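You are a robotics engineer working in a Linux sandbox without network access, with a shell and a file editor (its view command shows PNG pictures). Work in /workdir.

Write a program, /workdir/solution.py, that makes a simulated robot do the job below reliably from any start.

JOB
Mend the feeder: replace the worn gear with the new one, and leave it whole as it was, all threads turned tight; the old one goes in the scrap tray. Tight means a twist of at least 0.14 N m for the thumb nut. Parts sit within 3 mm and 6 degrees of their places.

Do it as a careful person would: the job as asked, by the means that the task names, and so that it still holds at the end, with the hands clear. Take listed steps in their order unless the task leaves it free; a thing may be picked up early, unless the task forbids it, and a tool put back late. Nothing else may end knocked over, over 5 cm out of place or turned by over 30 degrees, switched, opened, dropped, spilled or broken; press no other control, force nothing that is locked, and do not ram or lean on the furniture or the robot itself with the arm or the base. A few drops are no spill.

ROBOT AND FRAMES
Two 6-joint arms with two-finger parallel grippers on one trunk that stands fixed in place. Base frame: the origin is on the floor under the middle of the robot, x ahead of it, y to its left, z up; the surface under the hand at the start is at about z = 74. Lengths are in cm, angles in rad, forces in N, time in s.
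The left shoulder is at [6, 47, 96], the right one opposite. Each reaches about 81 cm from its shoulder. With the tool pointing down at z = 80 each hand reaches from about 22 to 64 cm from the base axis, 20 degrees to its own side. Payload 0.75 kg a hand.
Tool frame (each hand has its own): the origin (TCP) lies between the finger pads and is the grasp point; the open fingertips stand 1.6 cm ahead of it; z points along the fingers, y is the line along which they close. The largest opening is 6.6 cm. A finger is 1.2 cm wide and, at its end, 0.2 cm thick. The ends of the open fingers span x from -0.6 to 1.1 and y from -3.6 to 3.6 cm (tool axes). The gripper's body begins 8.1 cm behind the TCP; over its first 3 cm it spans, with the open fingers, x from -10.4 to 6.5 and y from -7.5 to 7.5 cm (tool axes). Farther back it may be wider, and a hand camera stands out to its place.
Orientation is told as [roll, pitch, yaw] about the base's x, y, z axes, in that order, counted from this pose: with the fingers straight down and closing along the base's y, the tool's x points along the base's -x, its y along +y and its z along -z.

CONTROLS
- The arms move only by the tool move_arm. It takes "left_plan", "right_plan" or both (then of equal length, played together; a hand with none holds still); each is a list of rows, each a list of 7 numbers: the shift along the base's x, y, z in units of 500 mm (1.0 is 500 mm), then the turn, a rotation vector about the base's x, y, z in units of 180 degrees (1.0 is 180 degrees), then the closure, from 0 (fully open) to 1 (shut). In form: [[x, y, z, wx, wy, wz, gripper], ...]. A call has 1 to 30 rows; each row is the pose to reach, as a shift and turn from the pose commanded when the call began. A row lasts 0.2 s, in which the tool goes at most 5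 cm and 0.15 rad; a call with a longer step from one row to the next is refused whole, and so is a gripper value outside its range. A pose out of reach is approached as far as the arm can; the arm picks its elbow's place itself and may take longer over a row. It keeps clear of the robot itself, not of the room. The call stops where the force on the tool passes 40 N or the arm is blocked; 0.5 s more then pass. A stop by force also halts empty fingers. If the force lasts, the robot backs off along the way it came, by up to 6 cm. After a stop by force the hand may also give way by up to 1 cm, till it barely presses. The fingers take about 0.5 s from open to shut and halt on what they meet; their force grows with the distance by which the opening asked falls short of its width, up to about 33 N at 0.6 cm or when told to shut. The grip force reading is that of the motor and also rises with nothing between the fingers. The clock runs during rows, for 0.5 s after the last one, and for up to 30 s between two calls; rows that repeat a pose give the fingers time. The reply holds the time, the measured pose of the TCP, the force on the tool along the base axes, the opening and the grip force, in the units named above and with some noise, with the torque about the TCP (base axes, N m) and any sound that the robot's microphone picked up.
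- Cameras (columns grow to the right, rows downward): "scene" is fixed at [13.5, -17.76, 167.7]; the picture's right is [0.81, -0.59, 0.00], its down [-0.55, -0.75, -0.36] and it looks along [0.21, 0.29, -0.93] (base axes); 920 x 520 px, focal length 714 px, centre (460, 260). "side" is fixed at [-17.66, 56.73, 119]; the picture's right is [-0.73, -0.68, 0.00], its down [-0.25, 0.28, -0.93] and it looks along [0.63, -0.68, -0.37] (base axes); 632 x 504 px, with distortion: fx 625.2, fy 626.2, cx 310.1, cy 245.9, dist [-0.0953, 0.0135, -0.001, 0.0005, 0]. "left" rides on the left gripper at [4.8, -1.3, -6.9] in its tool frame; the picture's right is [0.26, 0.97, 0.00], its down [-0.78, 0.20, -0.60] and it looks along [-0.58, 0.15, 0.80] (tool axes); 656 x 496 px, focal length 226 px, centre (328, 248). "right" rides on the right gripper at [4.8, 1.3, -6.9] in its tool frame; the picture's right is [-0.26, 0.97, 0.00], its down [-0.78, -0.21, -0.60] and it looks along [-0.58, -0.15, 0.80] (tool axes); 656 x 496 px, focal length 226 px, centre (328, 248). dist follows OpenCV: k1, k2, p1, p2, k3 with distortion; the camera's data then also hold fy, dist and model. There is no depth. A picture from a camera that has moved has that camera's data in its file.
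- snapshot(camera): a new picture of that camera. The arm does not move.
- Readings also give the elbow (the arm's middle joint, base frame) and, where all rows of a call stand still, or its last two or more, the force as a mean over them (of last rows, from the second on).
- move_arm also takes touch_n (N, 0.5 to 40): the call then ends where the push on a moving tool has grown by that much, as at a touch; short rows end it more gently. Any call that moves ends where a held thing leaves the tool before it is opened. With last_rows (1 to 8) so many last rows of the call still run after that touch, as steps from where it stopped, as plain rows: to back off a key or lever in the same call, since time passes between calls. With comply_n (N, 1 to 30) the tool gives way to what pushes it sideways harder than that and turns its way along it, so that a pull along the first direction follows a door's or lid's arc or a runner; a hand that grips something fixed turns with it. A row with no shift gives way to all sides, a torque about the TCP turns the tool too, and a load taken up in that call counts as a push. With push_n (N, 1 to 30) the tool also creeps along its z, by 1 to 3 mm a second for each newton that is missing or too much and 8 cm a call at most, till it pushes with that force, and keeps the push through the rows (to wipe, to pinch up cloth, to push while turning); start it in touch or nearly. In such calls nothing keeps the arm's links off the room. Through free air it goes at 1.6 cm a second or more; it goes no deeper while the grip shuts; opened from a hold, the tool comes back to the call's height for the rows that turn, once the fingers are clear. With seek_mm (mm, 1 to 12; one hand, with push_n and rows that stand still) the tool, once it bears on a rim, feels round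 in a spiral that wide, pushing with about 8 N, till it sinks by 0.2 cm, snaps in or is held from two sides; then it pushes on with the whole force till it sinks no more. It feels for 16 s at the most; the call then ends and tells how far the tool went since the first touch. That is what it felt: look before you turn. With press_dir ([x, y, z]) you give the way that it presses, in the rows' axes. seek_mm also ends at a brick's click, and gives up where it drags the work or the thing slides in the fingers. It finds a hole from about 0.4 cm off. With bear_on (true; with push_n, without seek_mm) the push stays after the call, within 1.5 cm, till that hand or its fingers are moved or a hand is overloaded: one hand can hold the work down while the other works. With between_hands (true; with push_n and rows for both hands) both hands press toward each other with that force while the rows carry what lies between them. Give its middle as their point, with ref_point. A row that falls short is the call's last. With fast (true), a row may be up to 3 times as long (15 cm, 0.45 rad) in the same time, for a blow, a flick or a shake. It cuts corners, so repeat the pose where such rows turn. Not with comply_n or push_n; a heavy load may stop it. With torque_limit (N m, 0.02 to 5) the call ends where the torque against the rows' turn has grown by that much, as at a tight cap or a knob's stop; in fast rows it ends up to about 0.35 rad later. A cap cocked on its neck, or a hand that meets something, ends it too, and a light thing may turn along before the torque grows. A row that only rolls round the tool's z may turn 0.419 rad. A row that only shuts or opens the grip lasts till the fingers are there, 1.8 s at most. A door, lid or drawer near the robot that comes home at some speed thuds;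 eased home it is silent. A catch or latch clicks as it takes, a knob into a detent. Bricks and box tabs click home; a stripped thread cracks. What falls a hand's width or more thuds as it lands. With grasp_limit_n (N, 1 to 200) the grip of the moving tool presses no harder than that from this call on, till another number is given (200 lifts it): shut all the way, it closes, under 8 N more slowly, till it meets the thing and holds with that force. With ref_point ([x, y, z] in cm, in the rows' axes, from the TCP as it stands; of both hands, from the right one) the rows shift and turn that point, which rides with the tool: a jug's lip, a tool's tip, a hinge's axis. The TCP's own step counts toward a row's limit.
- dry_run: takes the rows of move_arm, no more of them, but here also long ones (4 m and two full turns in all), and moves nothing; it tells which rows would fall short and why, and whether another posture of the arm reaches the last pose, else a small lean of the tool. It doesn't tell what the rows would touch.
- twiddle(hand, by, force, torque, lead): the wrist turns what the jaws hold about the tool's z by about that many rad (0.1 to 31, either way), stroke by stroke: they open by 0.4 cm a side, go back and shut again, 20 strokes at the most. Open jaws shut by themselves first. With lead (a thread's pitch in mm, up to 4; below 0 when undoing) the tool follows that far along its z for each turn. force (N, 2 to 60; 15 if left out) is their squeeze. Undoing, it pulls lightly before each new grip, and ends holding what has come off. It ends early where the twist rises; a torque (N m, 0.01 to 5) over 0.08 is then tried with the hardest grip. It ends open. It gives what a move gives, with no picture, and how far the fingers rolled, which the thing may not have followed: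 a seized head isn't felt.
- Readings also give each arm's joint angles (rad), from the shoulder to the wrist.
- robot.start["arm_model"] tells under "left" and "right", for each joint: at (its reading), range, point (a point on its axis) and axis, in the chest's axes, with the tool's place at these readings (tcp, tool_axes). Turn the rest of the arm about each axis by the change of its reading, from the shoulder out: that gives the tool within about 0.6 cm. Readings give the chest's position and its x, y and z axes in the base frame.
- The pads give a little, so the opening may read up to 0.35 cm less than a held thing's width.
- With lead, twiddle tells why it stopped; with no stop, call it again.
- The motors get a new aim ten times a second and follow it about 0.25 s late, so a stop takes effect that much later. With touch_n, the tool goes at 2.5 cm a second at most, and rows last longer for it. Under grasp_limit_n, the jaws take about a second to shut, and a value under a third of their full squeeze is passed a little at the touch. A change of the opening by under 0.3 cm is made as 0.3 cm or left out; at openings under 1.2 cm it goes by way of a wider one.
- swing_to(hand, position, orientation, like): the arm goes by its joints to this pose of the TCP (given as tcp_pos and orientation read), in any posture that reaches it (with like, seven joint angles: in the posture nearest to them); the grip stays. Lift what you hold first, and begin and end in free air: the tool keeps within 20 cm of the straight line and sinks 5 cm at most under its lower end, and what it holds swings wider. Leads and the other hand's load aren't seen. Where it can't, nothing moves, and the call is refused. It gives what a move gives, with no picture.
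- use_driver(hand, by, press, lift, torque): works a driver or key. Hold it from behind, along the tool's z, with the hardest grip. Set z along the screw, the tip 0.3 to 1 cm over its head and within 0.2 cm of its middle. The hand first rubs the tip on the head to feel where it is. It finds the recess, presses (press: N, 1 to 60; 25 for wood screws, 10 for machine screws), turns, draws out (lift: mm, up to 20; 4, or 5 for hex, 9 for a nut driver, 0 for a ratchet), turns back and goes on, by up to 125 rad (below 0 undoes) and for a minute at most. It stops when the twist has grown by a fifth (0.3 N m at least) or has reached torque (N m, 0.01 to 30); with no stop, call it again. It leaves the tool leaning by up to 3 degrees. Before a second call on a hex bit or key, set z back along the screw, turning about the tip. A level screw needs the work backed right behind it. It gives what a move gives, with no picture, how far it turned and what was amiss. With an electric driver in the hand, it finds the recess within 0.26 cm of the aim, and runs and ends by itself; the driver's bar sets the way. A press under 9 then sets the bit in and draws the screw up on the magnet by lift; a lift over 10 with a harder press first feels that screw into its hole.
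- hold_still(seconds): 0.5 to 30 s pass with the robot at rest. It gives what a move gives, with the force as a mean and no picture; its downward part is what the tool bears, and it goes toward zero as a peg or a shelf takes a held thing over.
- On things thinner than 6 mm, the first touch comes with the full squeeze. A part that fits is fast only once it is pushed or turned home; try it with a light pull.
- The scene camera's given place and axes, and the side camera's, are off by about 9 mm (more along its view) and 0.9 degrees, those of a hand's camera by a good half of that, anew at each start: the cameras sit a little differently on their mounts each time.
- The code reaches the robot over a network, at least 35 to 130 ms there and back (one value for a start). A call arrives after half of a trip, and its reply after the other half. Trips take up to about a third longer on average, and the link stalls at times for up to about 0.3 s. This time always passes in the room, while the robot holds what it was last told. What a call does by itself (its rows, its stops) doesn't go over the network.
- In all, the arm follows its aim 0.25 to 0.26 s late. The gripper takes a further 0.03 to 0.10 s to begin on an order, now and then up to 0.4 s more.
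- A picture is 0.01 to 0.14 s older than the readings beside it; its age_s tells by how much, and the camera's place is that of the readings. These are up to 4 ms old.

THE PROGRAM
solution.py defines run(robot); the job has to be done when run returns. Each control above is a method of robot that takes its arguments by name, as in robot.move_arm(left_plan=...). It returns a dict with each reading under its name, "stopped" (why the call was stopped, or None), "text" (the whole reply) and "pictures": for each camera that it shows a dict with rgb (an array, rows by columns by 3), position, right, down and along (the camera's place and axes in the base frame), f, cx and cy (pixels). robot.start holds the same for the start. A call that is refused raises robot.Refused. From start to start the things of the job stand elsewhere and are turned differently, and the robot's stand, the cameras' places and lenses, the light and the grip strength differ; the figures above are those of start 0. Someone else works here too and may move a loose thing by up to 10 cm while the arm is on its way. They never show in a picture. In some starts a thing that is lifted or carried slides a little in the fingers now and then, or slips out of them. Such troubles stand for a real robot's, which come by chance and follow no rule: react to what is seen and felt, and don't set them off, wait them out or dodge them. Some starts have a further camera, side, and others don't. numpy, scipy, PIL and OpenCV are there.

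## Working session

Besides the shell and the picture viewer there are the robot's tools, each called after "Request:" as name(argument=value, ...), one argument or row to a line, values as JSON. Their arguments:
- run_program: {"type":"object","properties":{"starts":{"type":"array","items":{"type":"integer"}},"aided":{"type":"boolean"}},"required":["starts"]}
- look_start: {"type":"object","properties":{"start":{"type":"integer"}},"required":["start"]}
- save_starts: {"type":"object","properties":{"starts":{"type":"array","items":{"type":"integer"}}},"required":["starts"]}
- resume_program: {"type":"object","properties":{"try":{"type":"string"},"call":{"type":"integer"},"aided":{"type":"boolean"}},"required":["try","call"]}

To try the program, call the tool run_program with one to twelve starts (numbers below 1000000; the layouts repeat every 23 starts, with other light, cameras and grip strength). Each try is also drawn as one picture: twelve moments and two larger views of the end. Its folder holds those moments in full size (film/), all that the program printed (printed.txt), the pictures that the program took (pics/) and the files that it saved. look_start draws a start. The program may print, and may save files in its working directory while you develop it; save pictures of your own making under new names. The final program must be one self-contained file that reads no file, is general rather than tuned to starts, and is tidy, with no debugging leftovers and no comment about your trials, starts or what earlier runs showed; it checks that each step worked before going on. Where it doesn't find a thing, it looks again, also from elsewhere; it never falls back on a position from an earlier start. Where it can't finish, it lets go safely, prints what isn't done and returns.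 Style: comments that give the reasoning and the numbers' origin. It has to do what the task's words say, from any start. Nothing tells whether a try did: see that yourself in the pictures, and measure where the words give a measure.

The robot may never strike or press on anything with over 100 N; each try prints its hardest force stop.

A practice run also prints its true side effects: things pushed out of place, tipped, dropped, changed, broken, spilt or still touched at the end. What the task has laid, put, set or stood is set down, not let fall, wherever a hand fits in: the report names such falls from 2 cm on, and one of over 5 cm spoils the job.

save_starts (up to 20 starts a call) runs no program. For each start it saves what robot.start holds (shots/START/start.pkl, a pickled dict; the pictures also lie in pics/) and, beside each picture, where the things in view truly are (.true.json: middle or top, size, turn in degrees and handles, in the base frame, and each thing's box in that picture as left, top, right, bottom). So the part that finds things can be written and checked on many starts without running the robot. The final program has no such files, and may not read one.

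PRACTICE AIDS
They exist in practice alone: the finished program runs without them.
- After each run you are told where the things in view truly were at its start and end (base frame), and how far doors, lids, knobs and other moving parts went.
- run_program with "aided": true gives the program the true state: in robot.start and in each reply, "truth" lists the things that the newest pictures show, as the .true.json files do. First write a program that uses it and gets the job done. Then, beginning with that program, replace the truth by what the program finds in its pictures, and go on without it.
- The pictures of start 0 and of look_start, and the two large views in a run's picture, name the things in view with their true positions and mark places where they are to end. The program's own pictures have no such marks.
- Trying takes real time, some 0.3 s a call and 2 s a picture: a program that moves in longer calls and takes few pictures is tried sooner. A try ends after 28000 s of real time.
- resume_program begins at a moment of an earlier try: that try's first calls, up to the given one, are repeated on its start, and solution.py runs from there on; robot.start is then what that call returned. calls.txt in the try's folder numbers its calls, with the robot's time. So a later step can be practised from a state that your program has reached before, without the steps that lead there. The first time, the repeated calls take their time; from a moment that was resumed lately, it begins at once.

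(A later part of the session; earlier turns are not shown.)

```bash
cd /workdir; awk '/shut #660/{f=1} f{print} /shut #695/{exit}' runs/057_start2067/log.txt | grep -v '   way' | cut -c1-170 | head -24; grep '^lay' runs/057_start2067/log.txt | cut -c1-150; echo; show(){ grep -A1 'DROP\|^shut\|MISHAP\|FAILED\|^stance\|^spot [wd]\|^sight [wnd]\|REPLAN' runs/057_start$1/log.txt | grep -v '^--\|^   step\|^fixed\|^MOVE\|^PIC\|^held\|was dropped\|^DRY\|   way\|^s[pi][og][th]t* ' | sed 's/ off .* w / w /; s/ q2.*//; s/^ *//; s/ moved.*//; s/  */ /g' | cut -c1-110; }; show 2061 | awk '/DROP wheel/{f=1} f{print} /DROP nut/{exit}'; echo ====;  show 2066 | grep 'dish\|DROP\|shut\|stance' | uniq | awk '/DROP wheel/{f=1} f{print}' | cut -c1-90 | head -70
```

```text
shut #660 p [-1.83 14.46  0.71] off [-0.   -0.04] lean [35.3  0.2] B 2.5 F [-9  4] tw 0.11 w 3.04 q2 0.89 lead [  1  -7 -18   2   7  -6]
   step #661 p [-1.12 14.39  1.94] off [ 0.71 -0.08] lean [ 0.3 -0.1] B -4.6 F [11 -5] tw 0.09 w 3.04 q2 0.88 lead [  0 -42   2   5   0  -3]
   step #662 p [-1.14 14.39  2.35] off [ 0.7  -0.08] lean [ 0.2 -0.3] B -5.0 F [ 9 -4] tw 0.02 w 3.04 q2 0.88 lead [  0 -45   9   4   1  -2]
lay wheel [-4.11 14.81  0.  ] -180.04 lean 38.00 tilt 104.03 margin 2.00 True room 7.94 ways [43.03]
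fixed left 6 0.80 261 [-0.01 -0.03 -0.04] [ 0.09  0.09 -0.02]
held wheel 0.86 119 [ 0.07  0.03 -0.1   6.67  0.62  7.49] | 0.86 119 [ 0.07  0.03 -0.1   6.67  0.62  7.49]
      TRUE wheel [-4.2 14.2  4. ] est-true [ 0.06  0.02 -0.07] yaw 83.00 tilt 103 est tilt 102.95
PIC k076_wheel_lay_aside
   step #665 p [-4.71 14.46  4.52] off [-0.43 -0.37] lean [55.9  0.6] B 3.3 F [-1  0] tw -0.06 w 3.04 q2 2.22 lead [ -8  -4   0 -14   1  14]
   step #666 p [-4.84 14.69  3.98] off [-0.55 -0.14] lean [55.8  1.1] B 2.6 F [ 0 -1] tw -0.09 w 3.04 q2 2.22 lead [ -6  -3   1 -17   5  18]
   step #667 p [-4.92 14.82  3.32] off [-0.64 -0.02] lean [55.8  1.4] B 4.0 F [ 2 -1] tw -0.03 w 3.04 q2 2.22 lead [-7 -8  0 -7 -1  6]
   step #668 p [-4.95 14.75  2.82] off [-0.66 -0.09] lean [55.8  1.1] B 3.0 F [ 2 -1] tw -0.02 w 3.04 q2 2.22 lead [-10  -8   0  -2  -3  -4]
   step #669 p [-4.96 14.94  2.33] off [-0.68  0.11] lean [55.7  0.8] B 2.3 F [-1 -1] tw -0.05 w 3.04 q2 2.22 lead [-5 -6 -1 -9  1 12]
   step #670 p [-5.04 14.99  1.94] off [-0.76  0.15] lean [55.7  0.7] B 3.9 F [-2  1] tw -0.01 w 3.04 q2 2.22 lead [ -7  -8  -2 -18  -3  14]
   step #671 p [-5.02 14.91  1.69] off [-0.74  0.08] lean [55.7  0.1] B 4.6 F [-4  2] tw -0.02 w 3.04 q2 2.22 lead [ -4  -5  -4 -18   2  16]
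   step #672 p [-4.89 14.85  1.69] off [-0.61  0.02] lean [55.8 -0. ] B 10.2 F [-6  3] tw -0.05 w 3.04 q2 2.22 lead [ -5   0  -6 -11  -4   3]
open #674 p [-4.25 14.79  0.84] off  lean [-35.3   1. ] B -4.3 F [0 0] tw 0.05 w 4.43 q2 2.22 lead [  0 -24  -8  -7   5   5]
   step #675 p [-3.96 14.53  1.82] off [ 0.29 -0.26] lean [-35.9   1.4] B -5.2 F [ 2 -2] tw 0.05 w 4.43 q2 2.22 lead [ -1 -23  -5   1   2  -8]
   step #676 p [-3.88 14.46  2.46] off [ 0.37 -0.33] lean [-36.1   1.6] B -4.9 F [ 2 -3] tw 0.02 w 4.43 q2 2.22 lead [  0 -23  -1  -3   3   2]
fixed left 6 0.85 264 [0.02 0.02 0.02] [-0.02 -0.1   0.2 ]
PIC k077_wheel_set_down
spot wheel 1.62 tilt 180.00 [-1.15 14.81  1.57] moved [ 2.89 -0.05  1.57]
      TRUE wheel [-1.2 14.7 -0. ] est-true [ 0.05  0.11 -0.03] yaw 70.00 tilt 180 est tilt 180.00
MOVE put on 5 wheel #678
lay new [-11.11  -6.19   0.  ] -90.04 lean 0.22 tilt 0.00 margin 2.00 False room 5.30 ways [52.65]
lay wheel [-4.11 13.81  0.  ] -180.04 lean 38.00 tilt 103.78 margin 2.00 True room 7.08 ways [43.36]
lay wheel [-5.11 13.81  0.  ] -180.04 lean 38.00 tilt 104.59 margin 2.00 True room 6.60 ways [42.72]
lay wheel [-4.11 14.81  0.  ] -180.04 lean 38.00 tilt 104.07 margin 2.00 True room 7.94 ways [43.05]
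lay wheel [-4.11 14.81  0.  ] -180.04 lean 38.00 tilt 103.63 margin 2.00 True room 7.94 ways [43.03]
lay wheel [-4.11 14.81  0.  ] -180.04 lean 38.00 tilt 103.57 margin 2.00 True room 7.94 ways [43.04]
lay wheel [-4.11 14.81  0.  ] -180.04 lean 38.00 tilt 103.76 margin 2.00 True room 7.94 ways [43.03]
lay wheel [-4.11 14.81  0.  ] -180.04 lean 38.00 tilt 103.76 margin 2.00 True room 7.94 ways [43.03]
lay wheel [-4.11 14.81  0.  ] -180.04 lean 38.00 tilt 104.07 margin 2.00 True room 7.94 ways [43.02]
lay wheel [-4.11 14.81  0.  ] -180.04 lean 38.00 tilt 104.05 margin 2.00 True room 7.94 ways [43.02]
lay wheel [-4.11 14.81  0.  ] -180.04 lean 38.00 tilt 103.74 margin 2.00 True room 7.94 ways [43.03]
lay wheel [-4.11 14.81  0.  ] -180.04 lean 38.00 tilt 104.03 margin 2.00 True room 7.94 ways [43.03]
lay wheel [-4.11 14.81  0.  ] -180.04 lean 38.00 tilt 103.70 margin 2.00 True room 7.94 ways [43.04]
lay wheel [-4.11 14.81  0.  ] -180.04 lean 38.00 tilt 103.96 margin 2.00 True room 7.94 ways [43.04]
lay wheel [-4.11 14.81  0.  ] -180.04 lean 38.00 tilt 103.77 margin 2.00 True room 7.94 ways [43.03]
lay wheel [-4.11 14.81  0.  ] -180.04 lean 38.00 tilt 104.04 margin 2.00 True room 7.94 ways [43.03]

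DROP wheel [-1.85 0.59 0. ] 3.89 0.00
TRUE dish [-8.3 9.8 -0. ] est-true [-0.11 0.37 0. ] yaw -103.00 tilt 0 est tilt 0.00
TRUE wheel [-9.2 8.3 0.4] est-true [-0.23 0.33 0. ] yaw -179.00 tilt 0 est tilt 0.00
stance wheel yaw -90.90 lean 0.00 to axis 0.00 room 0.52 cost 5.89
TRUE dish [-8.3 9.8 -0. ] est-true [0.11 0.05 0.03] yaw -103.00 tilt 0 est tilt 0.00
TRUE wheel [-9.2 8.3 0.4] est-true [0.09 0.02 0.01] yaw -179.00 tilt 0 est tilt 0.00
TRUE dish [-8.3 9.8 -0. ] est-true [0.06 0.05 0.02] yaw -103.00 tilt 0 est tilt 0.00
TRUE wheel [-9.2 8.3 0.4] est-true [0.05 0.01 0.02] yaw -179.00 tilt 0 est tilt 0.00
shut #96 p [-9.18 8.16 0.69] w 3.09
DROP wheel [0.75 1.73 0. ] 2.77 30.00
TRUE dish [-8.3 9.9 -0. ] est-true [-0.14 0.34 0. ] yaw -103.00 tilt 0 est tilt 0.00
TRUE wheel [-10.1 9.8 0.4] est-true [-0.26 0.3 0. ] yaw 149.00 tilt 0 est tilt 0.00
stance wheel yaw -15.90 lean 0.00 to axis 0.00 room 0.77 cost 5.67
TRUE dish [-8.3 9.9 -0. ] est-true [-0.17 0.12 -0.12] yaw -103.00 tilt 0 est tilt 0.00
TRUE wheel [-10.1 9.8 0.4] est-true [0.12 0.15 0.03] yaw 149.00 tilt 0 est tilt 0.00
TRUE dish [-8.3 9.9 -0. ] est-true [-0.18 0.17 -0.1 ] yaw -103.00 tilt 0 est tilt 0.00
TRUE wheel [-10.1 9.8 0.4] est-true [0.1 0.17 0.02] yaw 149.00 tilt 0 est tilt 0.00
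shut #128 p [-9.71 9.87 0.71] w 3.04
DROP wheel [-1.95 -0.1 0. ] 2.23 30.00
TRUE dish [-8.3 9.9 -0. ] est-true [0.02 0.43 0. ] yaw -103.00 tilt 0 est tilt 0.00
TRUE wheel [-6.6 7.9 1.2] est-true [-0.02 0.35 -0.8 ] yaw 0.00 tilt 90 est tilt 0.00
stance wheel yaw -90.90 lean 0.00 to axis 0.00 room 0.25 cost 7.50
TRUE dish [-8.3 9.9 -0. ] est-true [ 0.21 0.48 -0.03] yaw -103.00 tilt 0 est tilt 0.00
TRUE wheel [-6.6 7.9 1.2] est-true [ 0.11 0.16 -0.03] yaw 0.00 tilt 90 est tilt 90.00
REPLAN True -5.45 -0.05
stance wheel yaw 89.08 lean 38.00 to axis 52.00 room 0.14 cost 19.82
TRUE dish [-8.3 9.9 -0. ] est-true [-0.01 0.43 -0.08] yaw -103.00 tilt 0 est tilt 0.00
TRUE wheel [-6.6 7.9 1.2] est-true [-0.08 0.47 -0.05] yaw 0.00 tilt 90 est tilt 90.00
TRUE dish [-8.3 9.9 -0. ] est-true [-0.05 0.47 -0.12] yaw -103.00 tilt 0 est tilt 0.00
TRUE wheel [-6.6 7.9 1.2] est-true [-0.09 0.48 -0.17] yaw 0.00 tilt 90 est tilt 90.00
shut #167 p [-6.79 8.56 1.27] w 3.09
TRUE wheel [ 2.9 12.7 -0. ] est-true [ 0.18 0.09 -0.01] yaw 133.00 tilt 0 est tilt 0.00
stance wheel yaw -90.90 lean 0.00 to axis 0.00 room 1.99 cost 0.00
TRUE wheel [ 2.9 12.7 -0. ] est-true [0.22 0.08 0.01] yaw 133.00 tilt 0 est tilt 0.00
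TRUE wheel [ 2.9 12.7 -0. ] est-true [0.19 0.1 0.02] yaw 133.00 tilt 0 est tilt 0.00
shut #201 p [ 3.09 12.53 0.34] w 3.08
TRUE wheel [ 2.6 12.9 -0. ] est-true [0.25 0.08 0.04] yaw 132.00 tilt 0 est tilt 0.00
shut #237 p [-0.04 -3.26 8.5 ] w 2.05
undone 5.7 #239 p [-0.05 -3.29 8.53] w 2.05
shut #247 p [-0.06 -3.22 8.58] w 2.08
undone 11.4 #249 p [-0.09 -3.23 8.65] w 2.08
shut #256 p [-0.01 -3.27 8.71] w 2.07
undone 17.1 #258 p [-0.04 -3.28 8.73] w 2.05
shut #266 p [-0.09 -3.22 8.79] w 2.05
undone 22.7 #268 p [-0.08 -3.22 8.84] w 2.05
shut #277 p [-0.06 -3.23 8.88] w 2.05
undone 28.4 #279 p [-0.07 -3.23 8.94] w 2.05
shut #290 p [ 0.04 -3.33 8.96] w 2.08
undone 34.1 #292 p [-0.02 -3.36 9. ] w 2.08
shut #300 p [-0.04 -3.24 9.05] w 2.07
undone 39.8 #302 p [-0.03 -3.28 9.09] w 2.07
DROP nut [ 2.04 -0.86 0. ] 2.14 0.00
====
DROP wheel [-1.42 -1.85 0. ] 3.50 45.00
TRUE dish [-10.8 12.7 -0. ] est-true [ 0.15 -0.03 0. ] yaw -53.00 tilt 0 est tilt 0.00
stance wheel yaw -90.53 lean 0.00 to axis 0.00 room 0.20 cost 7.80
TRUE dish [-10.8 12.7 -0. ] est-true [ 0.01 0.08 -0.04] yaw -53.00 tilt 0 est tilt 0.00
TRUE dish [-10.8 12.7 -0. ] est-true [-0. 0.09 -0.06] yaw -53.00 tilt 0 est tilt 0.00
shut #99 p [-9.61 5.11 0.08] w 3.07
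DROP wheel [2.06 1.56 0. ] 4.07 45.00
TRUE dish [-10.8 12.7 -0. ] est-true [ 0.15 -0.03 0. ] yaw -53.00 tilt 0 est tilt 0.00
stance wheel yaw -135.53 lean 0.00 to axis 0.00 room 1.46 cost 1.01
TRUE dish [-10.8 12.7 -0. ] est-true [-0.11 -0.08 -0.07] yaw -53.00 tilt 0 est tilt 0.00
TRUE dish [-10.8 12.7 -0. ] est-true [-0.07 -0.17 -0.16] yaw -53.00 tilt 0 est tilt 0.00
shut #132 p [-7.84 19.32 0.19] w 3.04
DROP wheel [-1.99 1.9 0. ] 2.60 30.00
TRUE dish [-10.9 12.7 -0. ] est-true [ 0.19 -0.04 0. ] yaw -53.00 tilt 0 est tilt 0.00
stance wheel yaw -90.53 lean 0.00 to axis 0.00 room 0.25 cost 7.50
TRUE dish [-10.9 12.7 -0. ] est-true [ 0.15 -0.02 -0.09] yaw -53.00 tilt 0 est tilt 0.00
TRUE dish [-10.9 12.7 -0. ] est-true [ 0.08 0.03 -0.08] yaw -53.00 tilt 0 est tilt 0.00
shut #164 p [-13.47 13.18 1.3 ] w 3.02
shut #199 p [-0.14 -3.21 8.4 ] w 2.06
shut #208 p [-0.08 -3.25 8.5 ] w 2.06
shut #219 p [ 0.07 -3.32 8.65] w 2.06
shut #228 p [-0.06 -3.26 8.64] w 2.03
shut #239 p [ 0.01 -3.29 8.63] w 2.03
shut #249 p [-0.04 -3.27 8.8 ] w 2.06
shut #260 p [-0.02 -3.29 9.03] w 2.09
DROP nut [-0.96 -2.41 0. ] 2.41 30.00
TRUE dish [-10.9 12.6 -0. ] est-true [0.2 0.05 0. ] yaw -53.00 tilt 0 est tilt 0.00
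stance nut yaw -60.53 lean 0.00 to axis 0.00 room 0.62 cost 5.79
TRUE dish [-10.9 12.6 -0. ] est-true [ 0.05 0.2 -0.01] yaw -53.00 tilt 0 est tilt 0.00
TRUE dish [-10.9 12.6 -0. ] est-true [-0.12 0.45 -0.06] yaw -53.00 tilt 0 est tilt 0.00
shut #295 p [-10.36 9.9 1.55] w 2.06
DROP nut [0.98 2.02 0. ] 4.17 0.00
TRUE dish [-10.9 12.7 -0. ] est-true [ 0.23 -0.03 0. ] yaw -53.00 tilt 0 est tilt 0.00
stance nut yaw -90.53 lean 0.00 to axis 0.00 room 1.12 cost 2.30
stance nut yaw -105.53 lean 38.00 to axis 142.00 room 0.98 cost 27.60
shut #332 p [-10.71 11.46 1.12] w 2.03
stance nut yaw -0.67 lean 19.00 to axis 71.00 room 1.57 cost 14.31
shut #370 p [-8.05 22.83 0.34] w 2.06
stance nut yaw -120.53 lean 0.00 to axis 0.00 room 3.00 cost 0.00
shut #405 p [-14.58 23.82 0.38] w 2.06
DROP nut [2.98 2.39 0. ] 3.27 0.00
TRUE dish [-9.3 14.4 -0. ] est-true [0.22 0.01 0. ] yaw -63.00 tilt 0 est tilt 0.00
stance nut yaw -150.53 lean 0.00 to axis 0.00 room 0.42 cost 7.00
TRUE dish [-9.3 14.4 -0. ] est-true [ 0.1 0.16 -0.07] yaw -63.00 tilt 0 est tilt 0.00
stance nut yaw -120.53 lean 38.00 to axis 142.00 room 0.25 cost 31.70
TRUE dish [-9.3 14.4 -0. ] est-true [ 0.16 0.11 -0.08] yaw -63.00 tilt 0 est tilt 0.00
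TRUE dish [-9.3 14.4 -0. ] est-true [ 0.18 0.06 -0.06] yaw -63.00 tilt 0 est tilt 0.00
shut #441 p [-12.77 14.76 1.98] w 1.25
TRUE dish [-9.3 14.4 -0. ] est-true [ 0.2 -0.02 0. ] yaw -63.00 tilt 0 est tilt 0.00
stance nut yaw 89.47 lean 0.00 to axis 0.00 room 1.40 cost 0.60
stance nut yaw 88.42 lean 19.00 to axis 71.00 room 1.45 cost 14.58
shut #491 p [-15.24 8.36 0.67] w 2.06
stance nut yaw -179.42 lean 19.00 to axis 27.00 room 0.83 cost 12.21
shut #529 p [ 2.41 10.53 0.49] w 2.09
stance nut yaw 179.47 lean 0.00 to axis 0.00 room 0.92 cost 3.46
shut #568 p [-1.5 10.28 0.38] w 2.06
```

```bash
cd /workdir; ls; ls dev src; wc -l src/*; cat src/50_job.py
```

```text
__pycache__
dev
pics
runs
shots
solution.py
src
src_025
src_028
src_031
src_034
src_042
src_043
src_046
src_053
start0
v
dev:
ba.py
brief.py
build.sh
c1.py
c2.py
c3.py
c4.py
c5.py
c6.py
c7.py
c8.py
d1.py
dims.py
dish.sh
e1.py
e10.py
e11.py
e2.py
e3.py
e4.py
e41.py
e43.py
e45.py
e46.py
e48.py
e49.py
e5.py
e50.py
e55.py
e56.py
e57.py
e58.py
e6.py
e7.py
e8.py
e9.py
ed.py
elbow.py
final.sh
final_034.py
final_042.py
final_043.py
final_046.py
final_053.py
first.py
g1.py
g2.py
g3.py
g4.py
g5.py
h1.py
h2.py
h3.py
h4.py
h5.py
j1.py
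j2.py
j3.py
j4.py
j5.py
kv.py
l1.py
m1.py
m2.py
m3.py
m4.py
m5.py
model0.py
mont.py
n1.py
n2.py
n3.py
n4.py
n45.py
n5.py
n6.py
p.sh
plot.py
pm.py
s1.py
s2.py
s3.py
s4.py
s5.py
src_old
story.py
sum.sh
t1.py
t10.py
t11.py
t12.py
t13.py
t14.py
t15.py
t16.py
t2.py
t3.py
t4.py
t5.py
t6.py
t7.py
t8.py
t9.py
twist.py
vis0.py
x_blind.py
x_dish.py
x_drop.py
x_fault.py
x_lapse.py
x_lean.py
x_mid.py
x_str.py
x_tip.py
xlib.py

src:
00_dbg.py
10_geometry.py
20_models.py
30_vision.py
35_bench.py
40_hand.py
50_job.py
    53 src/00_dbg.py
   167 src/10_geometry.py
   127 src/20_models.py
   301 src/30_vision.py
    39 src/35_bench.py
   450 src/40_hand.py
   820 src/50_job.py
  1957 total


# ---------------------------------------------------------------- the job

PAD = 0.25          # the middle of the pads' ends lies this far along the tool's x
TEETH = 1.94        # what the fingers read on a gear's teeth
LEAN = 38 * DEG     # leaned so far, the gripper's body is 1.5 cm over the bench
ASKEW = 10 * DEG    # a part that is so far off the fingers' axis would jam on its pin
PITCH = 0.08        # of the nut's thread
ASKED = 0.14        # N m on the nut
TIGHT = 0.21        # what it is turned to, as readings scatter by 0.03


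def title(name):
    return PARTS[name].title if name in PARTS else dict(tray='scrap tray', dish='spares dish')[name]


class Job:
    """Knows where everything is, and moves the parts one at a time.

    Places count from the feeder as the scene camera first shows it; each hand learns its own
    errors against that. A part is in `mounted`, in `loose`, in a hand, or else has to be sought.
    """

    def __init__(self, robot):
        _J['job'] = self; robot = SPY(robot)  #dbg
        self.robot = robot
        self.hands = [Hand(robot, 'left'), Hand(robot, 'right')]
        self.active = None
        self.mounted, self.loose = ['worn', 'cover', 'nut', 'wheel'], {}
        self.last_seen, self.laid_with = {}, {}
        self.laid_for = {}      # the hands that are to take a part from where it has been laid
        self.tried = []         # the tool's poses in the tries to take the part that is now wanted
        self.blocked = []       # where a part could not be laid
        self.upset = None       # the thing with which a step has just gone wrong
        self.tight = self.snapped = False
        self.thread = 0.0       # how far the nut has been undone, rad
        self.twists = []        # what the wrist has read in running it down

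    # ---- what is where

    def feeder_model(self, sharp=('cover',)):
        return FRAME + [Solid(piece.stuff, piece.points + PARTS[name].seat, piece.sharp and name in sharp)
                        for name in self.mounted for piece in solids(MODEL[name])]

    def bodies(self, but=None):
        """Everything on the bench as (model, pose)."""
        bodies = [(FRAME, self.feeder)] + [(MODEL[name], self.seat(name)) for name in self.mounted if name != but]
        return bodies + [(MODEL[name], pose) for name, pose in self.loose.items() if name != but]

    def seat(self, name, height=None):
        x, y, z = PARTS[name].seat
        return self.feeder @ Pose([x, y, z if height is None else height])

    def inside(self, holder, places):
        """How far places are within the walls of the tray or the dish."""
        if holder not in self.loose:
            return -np.inf
        return HOLDERS[holder].inner - np.abs(self.loose[holder].inv() @ places)[..., :2].max(-1)

    def forget(self, name):
        self.loose.pop(name, None)
        self.laid_for.pop(name, None)
        if name in self.mounted:
            self.mounted.remove(name)

    def survey(self):
        """A scene picture with both arms out of the way. The dish is only an obstacle, so it is never missed."""
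        self.use(None)
        self.forget('dish')
        view = View(self.robot.snapshot(camera='scene')['pictures']['scene'])
        self.bench = Bench(view)
        KEEP('scene', view)  #dbg
        return view

    def find_feeder(self):
        """Look for the feeder with the scene camera, then with each hand's from over its half of the bench."""
        model = self.feeder_model(sharp=('cover', 'wheel'))
        for hand in (None, None, *self.hands):
            view = self.first_view = self.survey()
            self.first_bench, self.active, others = self.bench, hand, ()
            if hand:
                hand.travel(pointing_down([42, 8 * hand.sign, BENCH + 26]))
                view, others = hand.look(), hand.in_the_way()
                KEEP('feeder', view, hand)  #dbg
            found = scan(view, self.bench, model, turns(360, 15), others)
            merit, pose = max(found, key=itemgetter(0), default=(0, None))
            LOG('feeder', merit, pose and pose.p, pose and pose.yaw / DEG)  #dbg
            if merit > 0.55:    # the feeder scores 0.7 or more, other things under 0.4
                self.feeder = upright([*pose.p[:2], BENCH], pose.yaw)
                self.homes = dict(feeder=(self.feeder.p, 11))       # places with a radius: see may_hold
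                self.last_seen = dict(tray=self.feeder.p, dish=self.feeder.p)
                return
        raise Trouble('the feeder is not to be seen')

    def may_hold(self, place):
        """Whether a thing of the job can be here: not amid what else stood on the bench at first."""
        near = [length((place - known)[:2]) < reach for known, reach in self.homes.values()]
        return len(near) < 3 or any(near) or self.first_bench.room[self.first_bench.cell(place)] > 0.5

    def shade_fits(self, view, name, pose):
        pixel = view.project(pose @ middle_of(MODEL[name]) + 0.4 * UP)
        shade = np.median(tint(cv2.getRectSubPix(view.smooth, (9, 9), tuple(pixel)))[..., 2]) - self.bench.colour[2]
        darkest, brightest = SHADES.get(name, (-np.inf, np.inf))
        return darkest < shade < brightest

    def shows(self, view, name):
        """Whether a scene picture has a loose thing at its place: it matches by over 0.65, bare bench by under 0.45."""
        outline = Outline(view, MODEL[name], self.loose[name], self.bodies(but=name), fine=False)
        return outline.match(view, 4).max() > 0.55 and self.shade_fits(view, name, self.loose[name])

    def missing(self, view):
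        """The loose things that a scene picture doesn't show at their places. They will have to be sought."""
        gone = [name for name in self.loose if not self.shows(view, name)]
        LOG('gone', gone)  #dbg
        for name in gone:
            self.forget(name)
        return gone

    def tried_at(self, place):
        return [tool for tool in self.tried if length((tool @ [0, 0, TIP] - place)[:2]) < 1.8]

    def against(self, name, place):
        """What speaks against a thing's being at a place, in the units of a merit.

        It may be far from where it last was, have been sought there in vain, or be another round part that is missed.
        """
        ways = {other: length((place - last)[:2]) for other, last in self.last_seen.items() if other not in self.loose}
        rival = name in SHADES and any(ways.get(other, np.inf) < 2.5 for other in SHADES if other != name)
        return np.interp(ways[name], [0, 20, 60], [0, 0.08, 1]) + 0.15 * len(self.tried_at(place)) + 0.2 * rival

    def sight(self, name, view, others, earlier=None):
        """Take the likeliest place of a thing in a view.

        What was not there in an earlier scene picture is likelier, and may be lying on its side.
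        """
        rests = turns(dict(tray=90, dish=90, cover=180).get(name, 1), 10)
        found = scan(view, self.bench, MODEL[name], rests, others)
        if earlier:
            rests += [resting(name, np.pi / 2, rest.yaw) for rest in turns(360, 30) if name in FALLEN]
            fresh = scan(view.changed_since(earlier), self.bench, MODEL[name], rests, others)
            found += [(merit + 0.15, pose) for merit, pose in fresh]
            found = [(merit, pose) for merit, pose in found if self.shade_fits(view, name, pose)]
        found = [(merit - self.against(name, pose.p), pose) for merit, pose in found if self.may_hold(pose.p)]
        merit, pose = max(found, key=itemgetter(0), default=(0, None))
        LOG('sight', name, [f'{m:.2f} {(p.p - self.feeder.p)[:2]}' for m, p in sorted(found, key=lambda e: -e[0])[:5]])  #dbg
        if merit < 0.45:    # a doubtful place is worth the close look that comes before any grasp
            return False
        pose = upright([*(pose @ middle_of(MODEL[name]))[:2], BENCH], pose.yaw)
        if name in PARTS and any(self.inside(holder, pose.p) > 0 for holder in HOLDERS):
            pose = Pose(view.onto_level(pose.p, BENCH + FLOOR), pose.R)
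        self.loose[name] = pose
        if name in ('tray', 'new'):
            self.homes.setdefault(name, (pose.p, 7))
        self.last_seen[name] = pose.p
        TRUTH(name, pose)  #dbg
        return True

    def seek(self, name):
        """Look for a thing with the scene camera, then with a hand's from three sides of its last place.

        A falling part may have knocked others away. Those are sought first, lest they be taken for it.
        """
        view = self.survey()
        if self.missing(view):
            return
        self.sight('dish', view, self.bodies())
        if self.sight(name, view, self.bodies(), self.first_view):
            return
        last = self.last_seen[name]
        hand = self.choose(last, self.worker, 6 * DEG)
        self.use(hand)
        hand.set_opening(OPENING)
        for yaw in np.array([0, -90, 90]) * DEG:
            above = pointing_down([*last[:2], BENCH + 19], yaw) @ Pose([3, 0, 0])
            self.approach(hand, hand.leaned(above)[0], 0)
            if self.sight(name, self.see(hand), self.bodies() + hand.in_the_way()):
                return
        failure = Mishap if self.tried else Trouble     # places that were given up get another chance
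        self.tried = []
        raise failure(f'the {title(name)} is not to be seen')

    def see(self, hand):
        """A hand picture, from which the hand's errors and the sit of its load are brought up to date."""
        view = hand.look()
        hand.see_fixed(view, self.feeder_model(), self.feeder, [(MODEL[name], at) for name, at in self.loose.items()])
        if hand.held:
            hand.see_held(view, self.bodies())
            TRUTH(hand.held, hand.pose @ hand.grip)  #dbg
        KEEP(CALLER(hand), view, hand)  #dbg
        return view

    def spot(self, hand, view, name, reach):
        """Find a loose thing in a hand picture, near where it should be."""
        expected, others = self.loose.pop(name), self.bodies() + hand.in_the_way()
        pose, merit = make_out(view, name, expected, others, reach)
        LOG('spot', name, merit, 'tilt', pose.tilt / DEG, pose.p - self.feeder.p, 'moved', pose.p - expected.p)  #dbg
        TRUTH(name, pose)  #dbg
        if merit < THERE:
            raise Mishap(f'the {title(name)} is not where it was')
        self.loose[name], self.last_seen[name] = pose, pose.p

    def spot_walls(self, hand, view, place):
        """Find the tray or the dish in a hand picture, if it has a wall within the fingers' way round a place."""
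        for holder in HOLDERS:
            if abs(self.inside(holder, place)) < 3:
                known = self.loose[holder]
                with suppress(Mishap):
                    self.spot(hand, view, holder, 45)
                self.loose.setdefault(holder, known)

    def sits(self, hand, view, name, height):
        """How far a part is seen over this height on its pin; None if it isn't seen there."""
        place, others = self.seat(name, height), self.bodies(but=name) + hand.in_the_way()
        starts = [place.shifted(UP * dz) for dz in (0, 0.4, -0.4)]
        fit = fit_part(view, name, starts, place, [0.05, 0.05, 0.5, 0.02, 0.02, 0.08], others)
        LOG('sits', name, fit.merit, fit.count, fit.pose.p - place.p)  #dbg
        TRUTH(name, fit.pose)  #dbg
        return fit.pose.p[2] - place.p[2] if fit.merit > THERE else None

    # ---- getting about

    def use(self, hand):
        """Only one arm is over the work at a time; the other waits at its own side, out of the scene picture."""
        if self.active not in (None, hand):
            rest = self.active
            rest.travel(rest.pose.shifted(UP * max(0, CARRY + 6 - rest.height)), self.parked(rest))
            rest.swing(rest.command)
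        self.active = hand
        if hand and not hand.calibrated:
            self.calibrate(hand)

    @staticmethod
    def parked(hand):
        return pointing_down([28, 45 * hand.sign, 100])

    def calibrate(self, hand):
        """Look at the fingers and the feeder from well above, then closer.

        A dark thing behind a fingertip can pass for a piece of it, so pictures at two openings have to agree.
        """
        for back, aside, height in ((6, 0, 18), (9, 4, 20), (5, -3, 16), (10, 0, 24)):
            hand.set_opening(OPENING)
            hand.travel(pointing_down(self.feeder.p + [-back, aside * hand.sign, height]))
            view = hand.look()
            known = hand.see_fingers(view) and hand.see_fixed(view, self.feeder_model(), self.feeder)
            KEEP('calib', view, hand)  #dbg
            hand.set_opening(3.0)
            if known and hand.see_fingers(hand.look(), within=0.15):
                hand.travel(pointing_down(self.feeder.p + [-4, 0, CARRY + TIP + 0.5]))
                view = hand.look()
                hand.calibrated = hand.see_fixed(view, self.feeder_model(), self.feeder)
                KEEP('calib', view, hand)  #dbg
                if hand.calibrated:
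                    return
            hand.forget()
        raise Trouble(f'the {hand.side} camera does not show the feeder')

    def approach(self, hand, tool, height):
        """Go over everything to a pose, but stay so far above it."""
        def aloft(pose):
            return pose.shifted(UP * max(0, CARRY - hand.height_at(pose)))
        hand.travel(aloft(hand.pose), aloft(tool), tool.shifted(UP * height))

    def clearance(self, tool, opening, but=None):
        """The least gap round the gripper. What else shows on the bench is taken to be 3 cm high."""
        own = gripper_points(opening)
        points, body = tool @ own, tool @ own[own[:, 2] < -5]
        high = body[:, 2] - BENCH
        unknown = np.maximum(high - 3, self.bench.room[self.bench.cell(body)])
< truncated lines 422-664 >
...an', 180 - tools[0].tilt / DEG, 'tilt', (tools[0] @ hand.grip).tilt / DEG, 'margin', margin, again, 'room', self.bench.room[self.bench.cell(spot)], 'ways', np.array([other.way_to(spot) for other in reachers]))  #dbg
                self.approach(hand, tools[0], 2.5)
                self.see(hand)
                tool = self.laying(hand, spot, yaw, lean)
                if angle_between(tool.R[:, 2], tools[0].R[:, 2]) < 10 * DEG:    # else the room must be checked anew
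                    self.set_down(hand, tool)
                    self.laid_for[name] = reachers
                return
        raise Trouble('there is no room on the bench')

    def scrap(self, hand):
        """Stand the worn gear in the tray; in a far tray, 1.5 cm to the near side."""
        def aim(yaws):
            tray = self.loose['tray'].p + UP * FLOOR
            spot = tray + 1.5 * unit((hand.shoulder - tray) * [1, 1, 0]) * (hand.lean_at(tray) > 0)
            return self.stance(hand, [upright(spot, yaw) @ hand.grip.inv() for yaw in yaws], 'worn', self.across)

        tool = aim(self.feeder.yaw + np.arange(24) * np.pi / 12)
        self.approach(hand, tool, 5.0)
        self.spot(hand, self.see(hand), 'tray', 45)
        tool = aim([(tool @ hand.grip).yaw])
        hand.travel(tool.shifted(UP * 2.5))
        self.set_down(hand, tool)

    def off_pin(self, hand):
        """How far the load is seen beside and over the place where it should rest.

        In touch the links give, so the readings are up to 0.4 cm low; such a picture isn't kept in mind.
        """
        name, error, doubt = hand.held, hand.error, hand.doubt
        hand.doubt = hand.widened([0.1, 0.1, 0.3])
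        self.see(hand)
        miss = hand.pose @ hand.point - self.seat(name, PARTS[name].rests).p
        hand.error, hand.doubt = error, doubt
        LOG('put_on', name, 'aside', length(miss[:2]), 'over', miss[2])  #dbg
        return length(miss[:2]), miss[2]

    def put_on(self, hand):
        """Thread the load onto its pin. If it stays on the tip, the hole is felt for; then it is aimed anew."""
        name, part = hand.held, PARTS[hand.held]
        down = 0.27 if name == 'new' else 0.2       # a seated part may look this high; little of the gear shows

        def at(height):
            return self.seat(name, height) @ upright([0, 0, 0], spin) @ hand.grip.inv()

        spin = np.pi * (abs(wrap((self.feeder @ hand.grip.inv()).yaw - self.across)) > np.pi / 2)
        self.approach(hand, at(part.entry), 2.0)
        self.see(hand)
        for wide in (3, 4, 6):
            hand.slide(at(part.entry + 0.9))
            self.see(hand)
            hand.slide(at(part.entry + 0.35))
            hand.settle(at(part.entry + 0.35))
            hand.heard.clear()
            hand.slide(at(part.rests - 0.9), 0.25, 8)
            aside, over = self.off_pin(hand)
            if aside < 0.45 and over > down:
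                hand.feel(wide)
                aside, over = self.off_pin(hand)
            if aside < 0.45 and over <= down:   # beside its pin, a part is 0.8 cm off at the least
                break
            hand.relax()
            hand.rise(part.entry + 1.2 - hand.height, 25)
        else:
            raise Mishap(f'the {part.title} does not go on')
        if name == 'wheel':
            hand.slide(hand.pose.shifted(-0.6 * UP), 0.25, 20, until='snap')
        self.let_go(hand)
        self.snapped = name == 'wheel' and 'snap' in hand.heard
        self.mounted.append(name)
        if self.sits(hand, self.see(hand), name, part.rests) is None:
            raise Mishap(f'the {part.title} has not stayed on')

    def press_wheel(self, hand):
        """Press on the wheel with the shut fingers till it snaps, or bears well over the 25 N that a push fit takes."""
        top = pointing_down(self.seat('wheel').p + UP * (1.6 + TIP), self.across) @ Pose([-PAD, 0, 0])
        self.approach(hand, top, 1.5)
        hand.set_opening(0.2)
        hand.swing(hand.command)
        self.see(hand)
        hand.heard.clear()
        hand.slide(top.shifted(-1.0 * UP), 0.25, 33, until='snap')
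        borne = hand.bearing
        hand.relax()
        hand.travel(top.shifted(UP * 2))
        self.snapped = 'snap' in hand.heard or borne > 33
        if not self.snapped:
            raise Mishap('the feed wheel has not snapped on')

    # ---- the thumb nut

    def nut_height(self):
        return PARTS['nut'].seat[2] + np.clip(PITCH * self.thread / (2 * np.pi), 0, 0.5)

    def grip_nut(self, hand, roll):
        """From just over the nut, roll the wrist to this angle and take the nut on the wrist's axis."""
        hand.roll(roll - hand.rolled)
        tool = self.grasp('nut', self.seat('nut', self.nut_height()).p, hand.pose.yaw, pad=0)
        self.close_on(hand, 'nut', tool)

    def release_nut(self, hand):
        hand.relax()
        hand.set_opening(PARTS['nut'].opening)

    def unscrew(self, hand):
        """Turn the nut back stroke by stroke, till a light pull lifts it. Its 0.5 cm of thread take about seven."""
        self.reach_for(hand, 'nut', self.grasp('nut', self.seat('nut').p, self.across, pad=0))
        for _ in range(16):
            self.grip_nut(hand, -STROKE)
            start = hand.rolled
            hand.roll(STROKE - start)
            self.thread += hand.rolled - start
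            STATE(hand, f'undone {self.thread:.1f}')  #dbg
            place = self.seat('nut', self.nut_height())
            held = hand.pose.inv() @ place
            if hand.rise(0.7, limit=10):
                self.hold(hand, 'nut', hand.pose @ held)
                return
            self.release_nut(hand)
        raise Trouble('the thumb nut does not come off')

    def turn_nut(self, hand, angle):
        """Turn the gripped nut clockwise, and tell the twist beyond the wrist's friction.

        That friction is the usual reading, as the nut runs freely nearly all the way.
        """
        hand.roll(-angle)
        self.thread -= angle
        self.twists.append(hand.twist)
        LOG(f'  screw #{_J["n"]} {self.thread:.2f} tw {hand.twist:.2f} over {hand.twist - np.median(self.twists[:30]):.2f} w {hand.width} B {hand.bearing:.1f} z {hand.height:.2f}')  #dbg
        return hand.twist - np.median(self.twists[:30])

    def stroke_down(self, hand):
        """One stroke; True if it ended early on the nut's twist. Once the nut bears, that grows by 0.7 N m per rad.

        Over 0.07 N m is more than the readings' scatter, and the steps are then short. Pads that slip
        would walk off the nut after a radian, so 0.7 rad under such a twist end the stroke too.
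        """
        self.grip_nut(hand, STROKE)
        hand.slide(hand.pose.shifted(-0.6 * UP), 0.1, 5)    # the thread only takes under a light push
        over, hard = [0.0] * 7, False
        while hand.rolled > 0.1 - STROKE and not hard:
            # The last stroke of undoing may have been idle, so the seat can come that much earlier.
            angle = 0.1 if max(over[-3:]) > 0.07 else 0.25 if self.thread < 2 * STROKE + 1 else 1.0
            over.append(self.turn_nut(hand, min(angle, hand.rolled + STROKE)))
            hard = np.median(over[-3:]) >= TIGHT or over[-7] > 0.07 and np.mean(over[-7:]) > 0.07
        self.release_nut(hand)
        return hard

    def screw_down(self, hand):
        """Run the nut down till it is hard to turn, see that it is down, and try its twist with a fresh grip."""
        tool = self.grasp('nut', self.seat('nut', self.nut_height()).p, self.across, pad=0)
        self.reach_for(hand, 'nut', tool)
        if not any(self.stroke_down(hand) for _ in range(12)):
            raise Mishap('the thumb nut does not get tight')
        hand.rise(1.5)
        hand.roll(hand.sign * hand.angles_for(tool)[5] - hand.rolled)
        gap = self.sits(hand, self.see(hand), 'nut', None)
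        if gap is None or gap > 0.15:
            raise Mishap('the thumb nut is hard to turn, but not down')
        self.grip_nut(hand, hand.rolled)
        # The pads may slide for 0.3 rad, over half a lobe of the nut, before the twist builds up.
        self.tight = any(self.turn_nut(hand, 0.05) >= ASKED + 0.03 for _ in range(7))
        LOG('PROBE', self.twists[-1] - np.median(self.twists[:30]))  #dbg
        self.release_nut(hand)
        hand.rise(1.5)
        if not self.tight:
            raise Mishap('the twist on the thumb nut reads too low with a fresh grip')

    # ---- the steps

    def choose_worker(self):
        """The hand nearer to the feeder does the work there.

        The scene camera may be 3 cm off, and from 59 cm on each one more leans the tool by 3 degrees.
        So a close call at full stretch is left to the hands' own cameras.
        """
        def way(hand):
            return max(hand.way_to(self.seat(name).p) for name in ('nut', 'wheel'))

        first, second = sorted(self.hands, key=way)
        self.use(first)
        if way(first) > max(EASY_REACH, way(second) - 3):
            self.use(second)
        self.worker = min((hand for hand in self.hands if hand.calibrated), key=way)
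        LOG('WORKER', self.worker.side, [(hand.side, round(way(hand), 1), hand.calibrated) for hand in self.hands])  #dbg

    def choose(self, place, first, lean):
        """The hand for a place: `first`, unless it would lean more than this and the other is better off."""
        second = self.hands[first is self.hands[0]]
        return first if first.lean_at(place) <= max(lean, second.lean_at(place) + 3 * DEG) else second

    def recover(self):
        """After a mishap, get the hand clear. A part that was on the feeder or in the hand may now be on its pin."""
        name, hand = self.upset, self.active
        if hand and hand.held:
            hand.relax()
            hand.rise(1.5, 30)
        elif hand:
            place, was_up = hand.pose.p, name not in self.last_seen
            if hand.closure == 1:
                hand.set_opening(PARTS[name].opening)
            hand.rise(1.0)
            hand.travel(hand.pose.shifted(UP * max(0, CARRY - hand.height)))
            hand.swing(hand.command)
            on_pin = was_up and hand is self.worker and length((place - self.seat(name).p)[:2]) < 5
            if on_pin:
                hand.set_opening(PARTS[name].opening)
                hand.travel(self.grasp(name, self.seat(name, CARRY).p, self.across))
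                on_pin = self.sits(hand, self.see(hand), name, PARTS[name].seat[2]) is not None
            self.forget(name)
            if on_pin:
                self.mounted.append(name)
            else:
                self.last_seen.setdefault(name, place)
        self.upset = None

    def move(self, name, goal):
        """Bring a part to the 'bench', the 'tray' or the 'feeder'. What one hand can't reach, the other hands on."""
        giver = self.choose(self.loose['tray'].p, self.worker, 12 * DEG) if goal == 'tray' else self.worker
        if name in self.mounted:
            taker = self.worker
        else:
            taker = giver if giver in self.laid_for.get(name, ()) else self.choose(self.loose[name].p, giver, 6 * DEG)
        self.use(taker)
        fallen = self.fallen(name)
        (self.take_off if name in self.mounted else self.pick_up)(taker, name)
        if not taker.held:
            return
        askew = fallen or taker.holds_fallen or goal == 'feeder' and taker.grip.tilt < np.pi - ASKEW
        if taker is not giver:
            self.lay_aside(taker, self.hands)
        elif goal == 'bench' or askew:
            self.lay_aside(giver, [giver])
        else:
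            (self.scrap if goal == 'tray' else self.put_on)(giver)

    def fasten(self, name):
        self.use(self.worker)
        (self.screw_down if name == 'nut' else self.press_wheel)(self.worker)

    def scrapped(self):
        return 'worn' in self.loose and self.inside('tray', self.loose['worn'].p) > 0

    def to_do(self):
        """What is not done yet, in its order, as (words, thing, step)."""
        held = {hand.held: hand for hand in self.hands if hand.held}
        steps = [('get clear of', self.upset, self.recover)] if self.upset else []
        steps += [('lay down', name, partial(self.lay_aside, hand, [hand])) for name, hand in held.items()]
        steps += [('find', name, partial(self.seek, name)) for name in ('tray', 'cover', 'wheel', 'new', 'worn', 'nut')
                  if name not in [*self.mounted, *self.loose, *held]]
        stripping = 'worn' in self.mounted
        if stripping:
            steps += [('take off', name, partial(self.move, name, 'bench')) for name in self.mounted[:0:-1]]
        if not self.scrapped():
            steps.append(('scrap', 'worn', partial(self.move, 'worn', 'tray')))
        for name in ('new', 'cover', 'nut', 'wheel'):
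            if stripping or name not in self.mounted:
                steps.append(('put on', name, partial(self.move, name, 'feeder')))
            if name in ('nut', 'wheel') and not (self.tight if name == 'nut' else self.snapped):
                steps.append(('fasten', name, partial(self.fasten, name)))
        return steps

    def run(self):
        for hand in self.hands:
            hand.swing(hand.angles_for(self.parked(hand)))
        self.find_feeder()
        for name in ('tray', 'dish'):
            self.sight(name, self.first_view, self.bodies())
        self.last_seen['new'] = self.last_seen['dish']      # where spares are likeliest to be
        self.sight('new', self.first_view, self.bodies())
        self.choose_worker()
        tries = Counter()
        while self.to_do() or self.missing(self.survey()):      # that last look also clears the hands
            words, name, step = self.to_do()[0]
            tries[words, name] += 1
            if tries[words, name] > 16:
                raise Trouble(f'all tries to {words} the {title(name)} have failed')
            try:
                LOG('MOVE', words, name, f'#{_J.get("n")}')  #dbg
                step()
            except (Mishap, self.robot.Refused) as mishap:
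                print(f'Trying again: {mishap}.')
                LOG('MISHAP', mishap, f'#{_J.get("n")}')  #dbg
                self.upset = name
        LOG('DONE', f'#{_J.get("n")}')  #dbg

    def withdraw(self):
        """End with empty hands, clear of the work. A load that can't be laid anywhere is lowered till it is borne."""
        hand = self.active
        if hand and hand.held:
            hand.slide(hand.pose.shifted(-UP * (hand.height + 1)))
            self.let_go(hand)
        elif hand:
            hand.rise(1.0)
        self.use(None)


def run(robot):
    job = Job(robot)
    try:
        job.run()
    except (Trouble, Mishap, robot.Refused) as trouble:
        print(f'Not finished: {trouble}.')
        print('Not done:', '; '.join(f'{words} the {title(name)}' for words, name, _ in job.to_do()))
        LOG('FAILED', trouble)  #dbg
        with suppress(Mishap, robot.Refused):
            job.withdraw()
```

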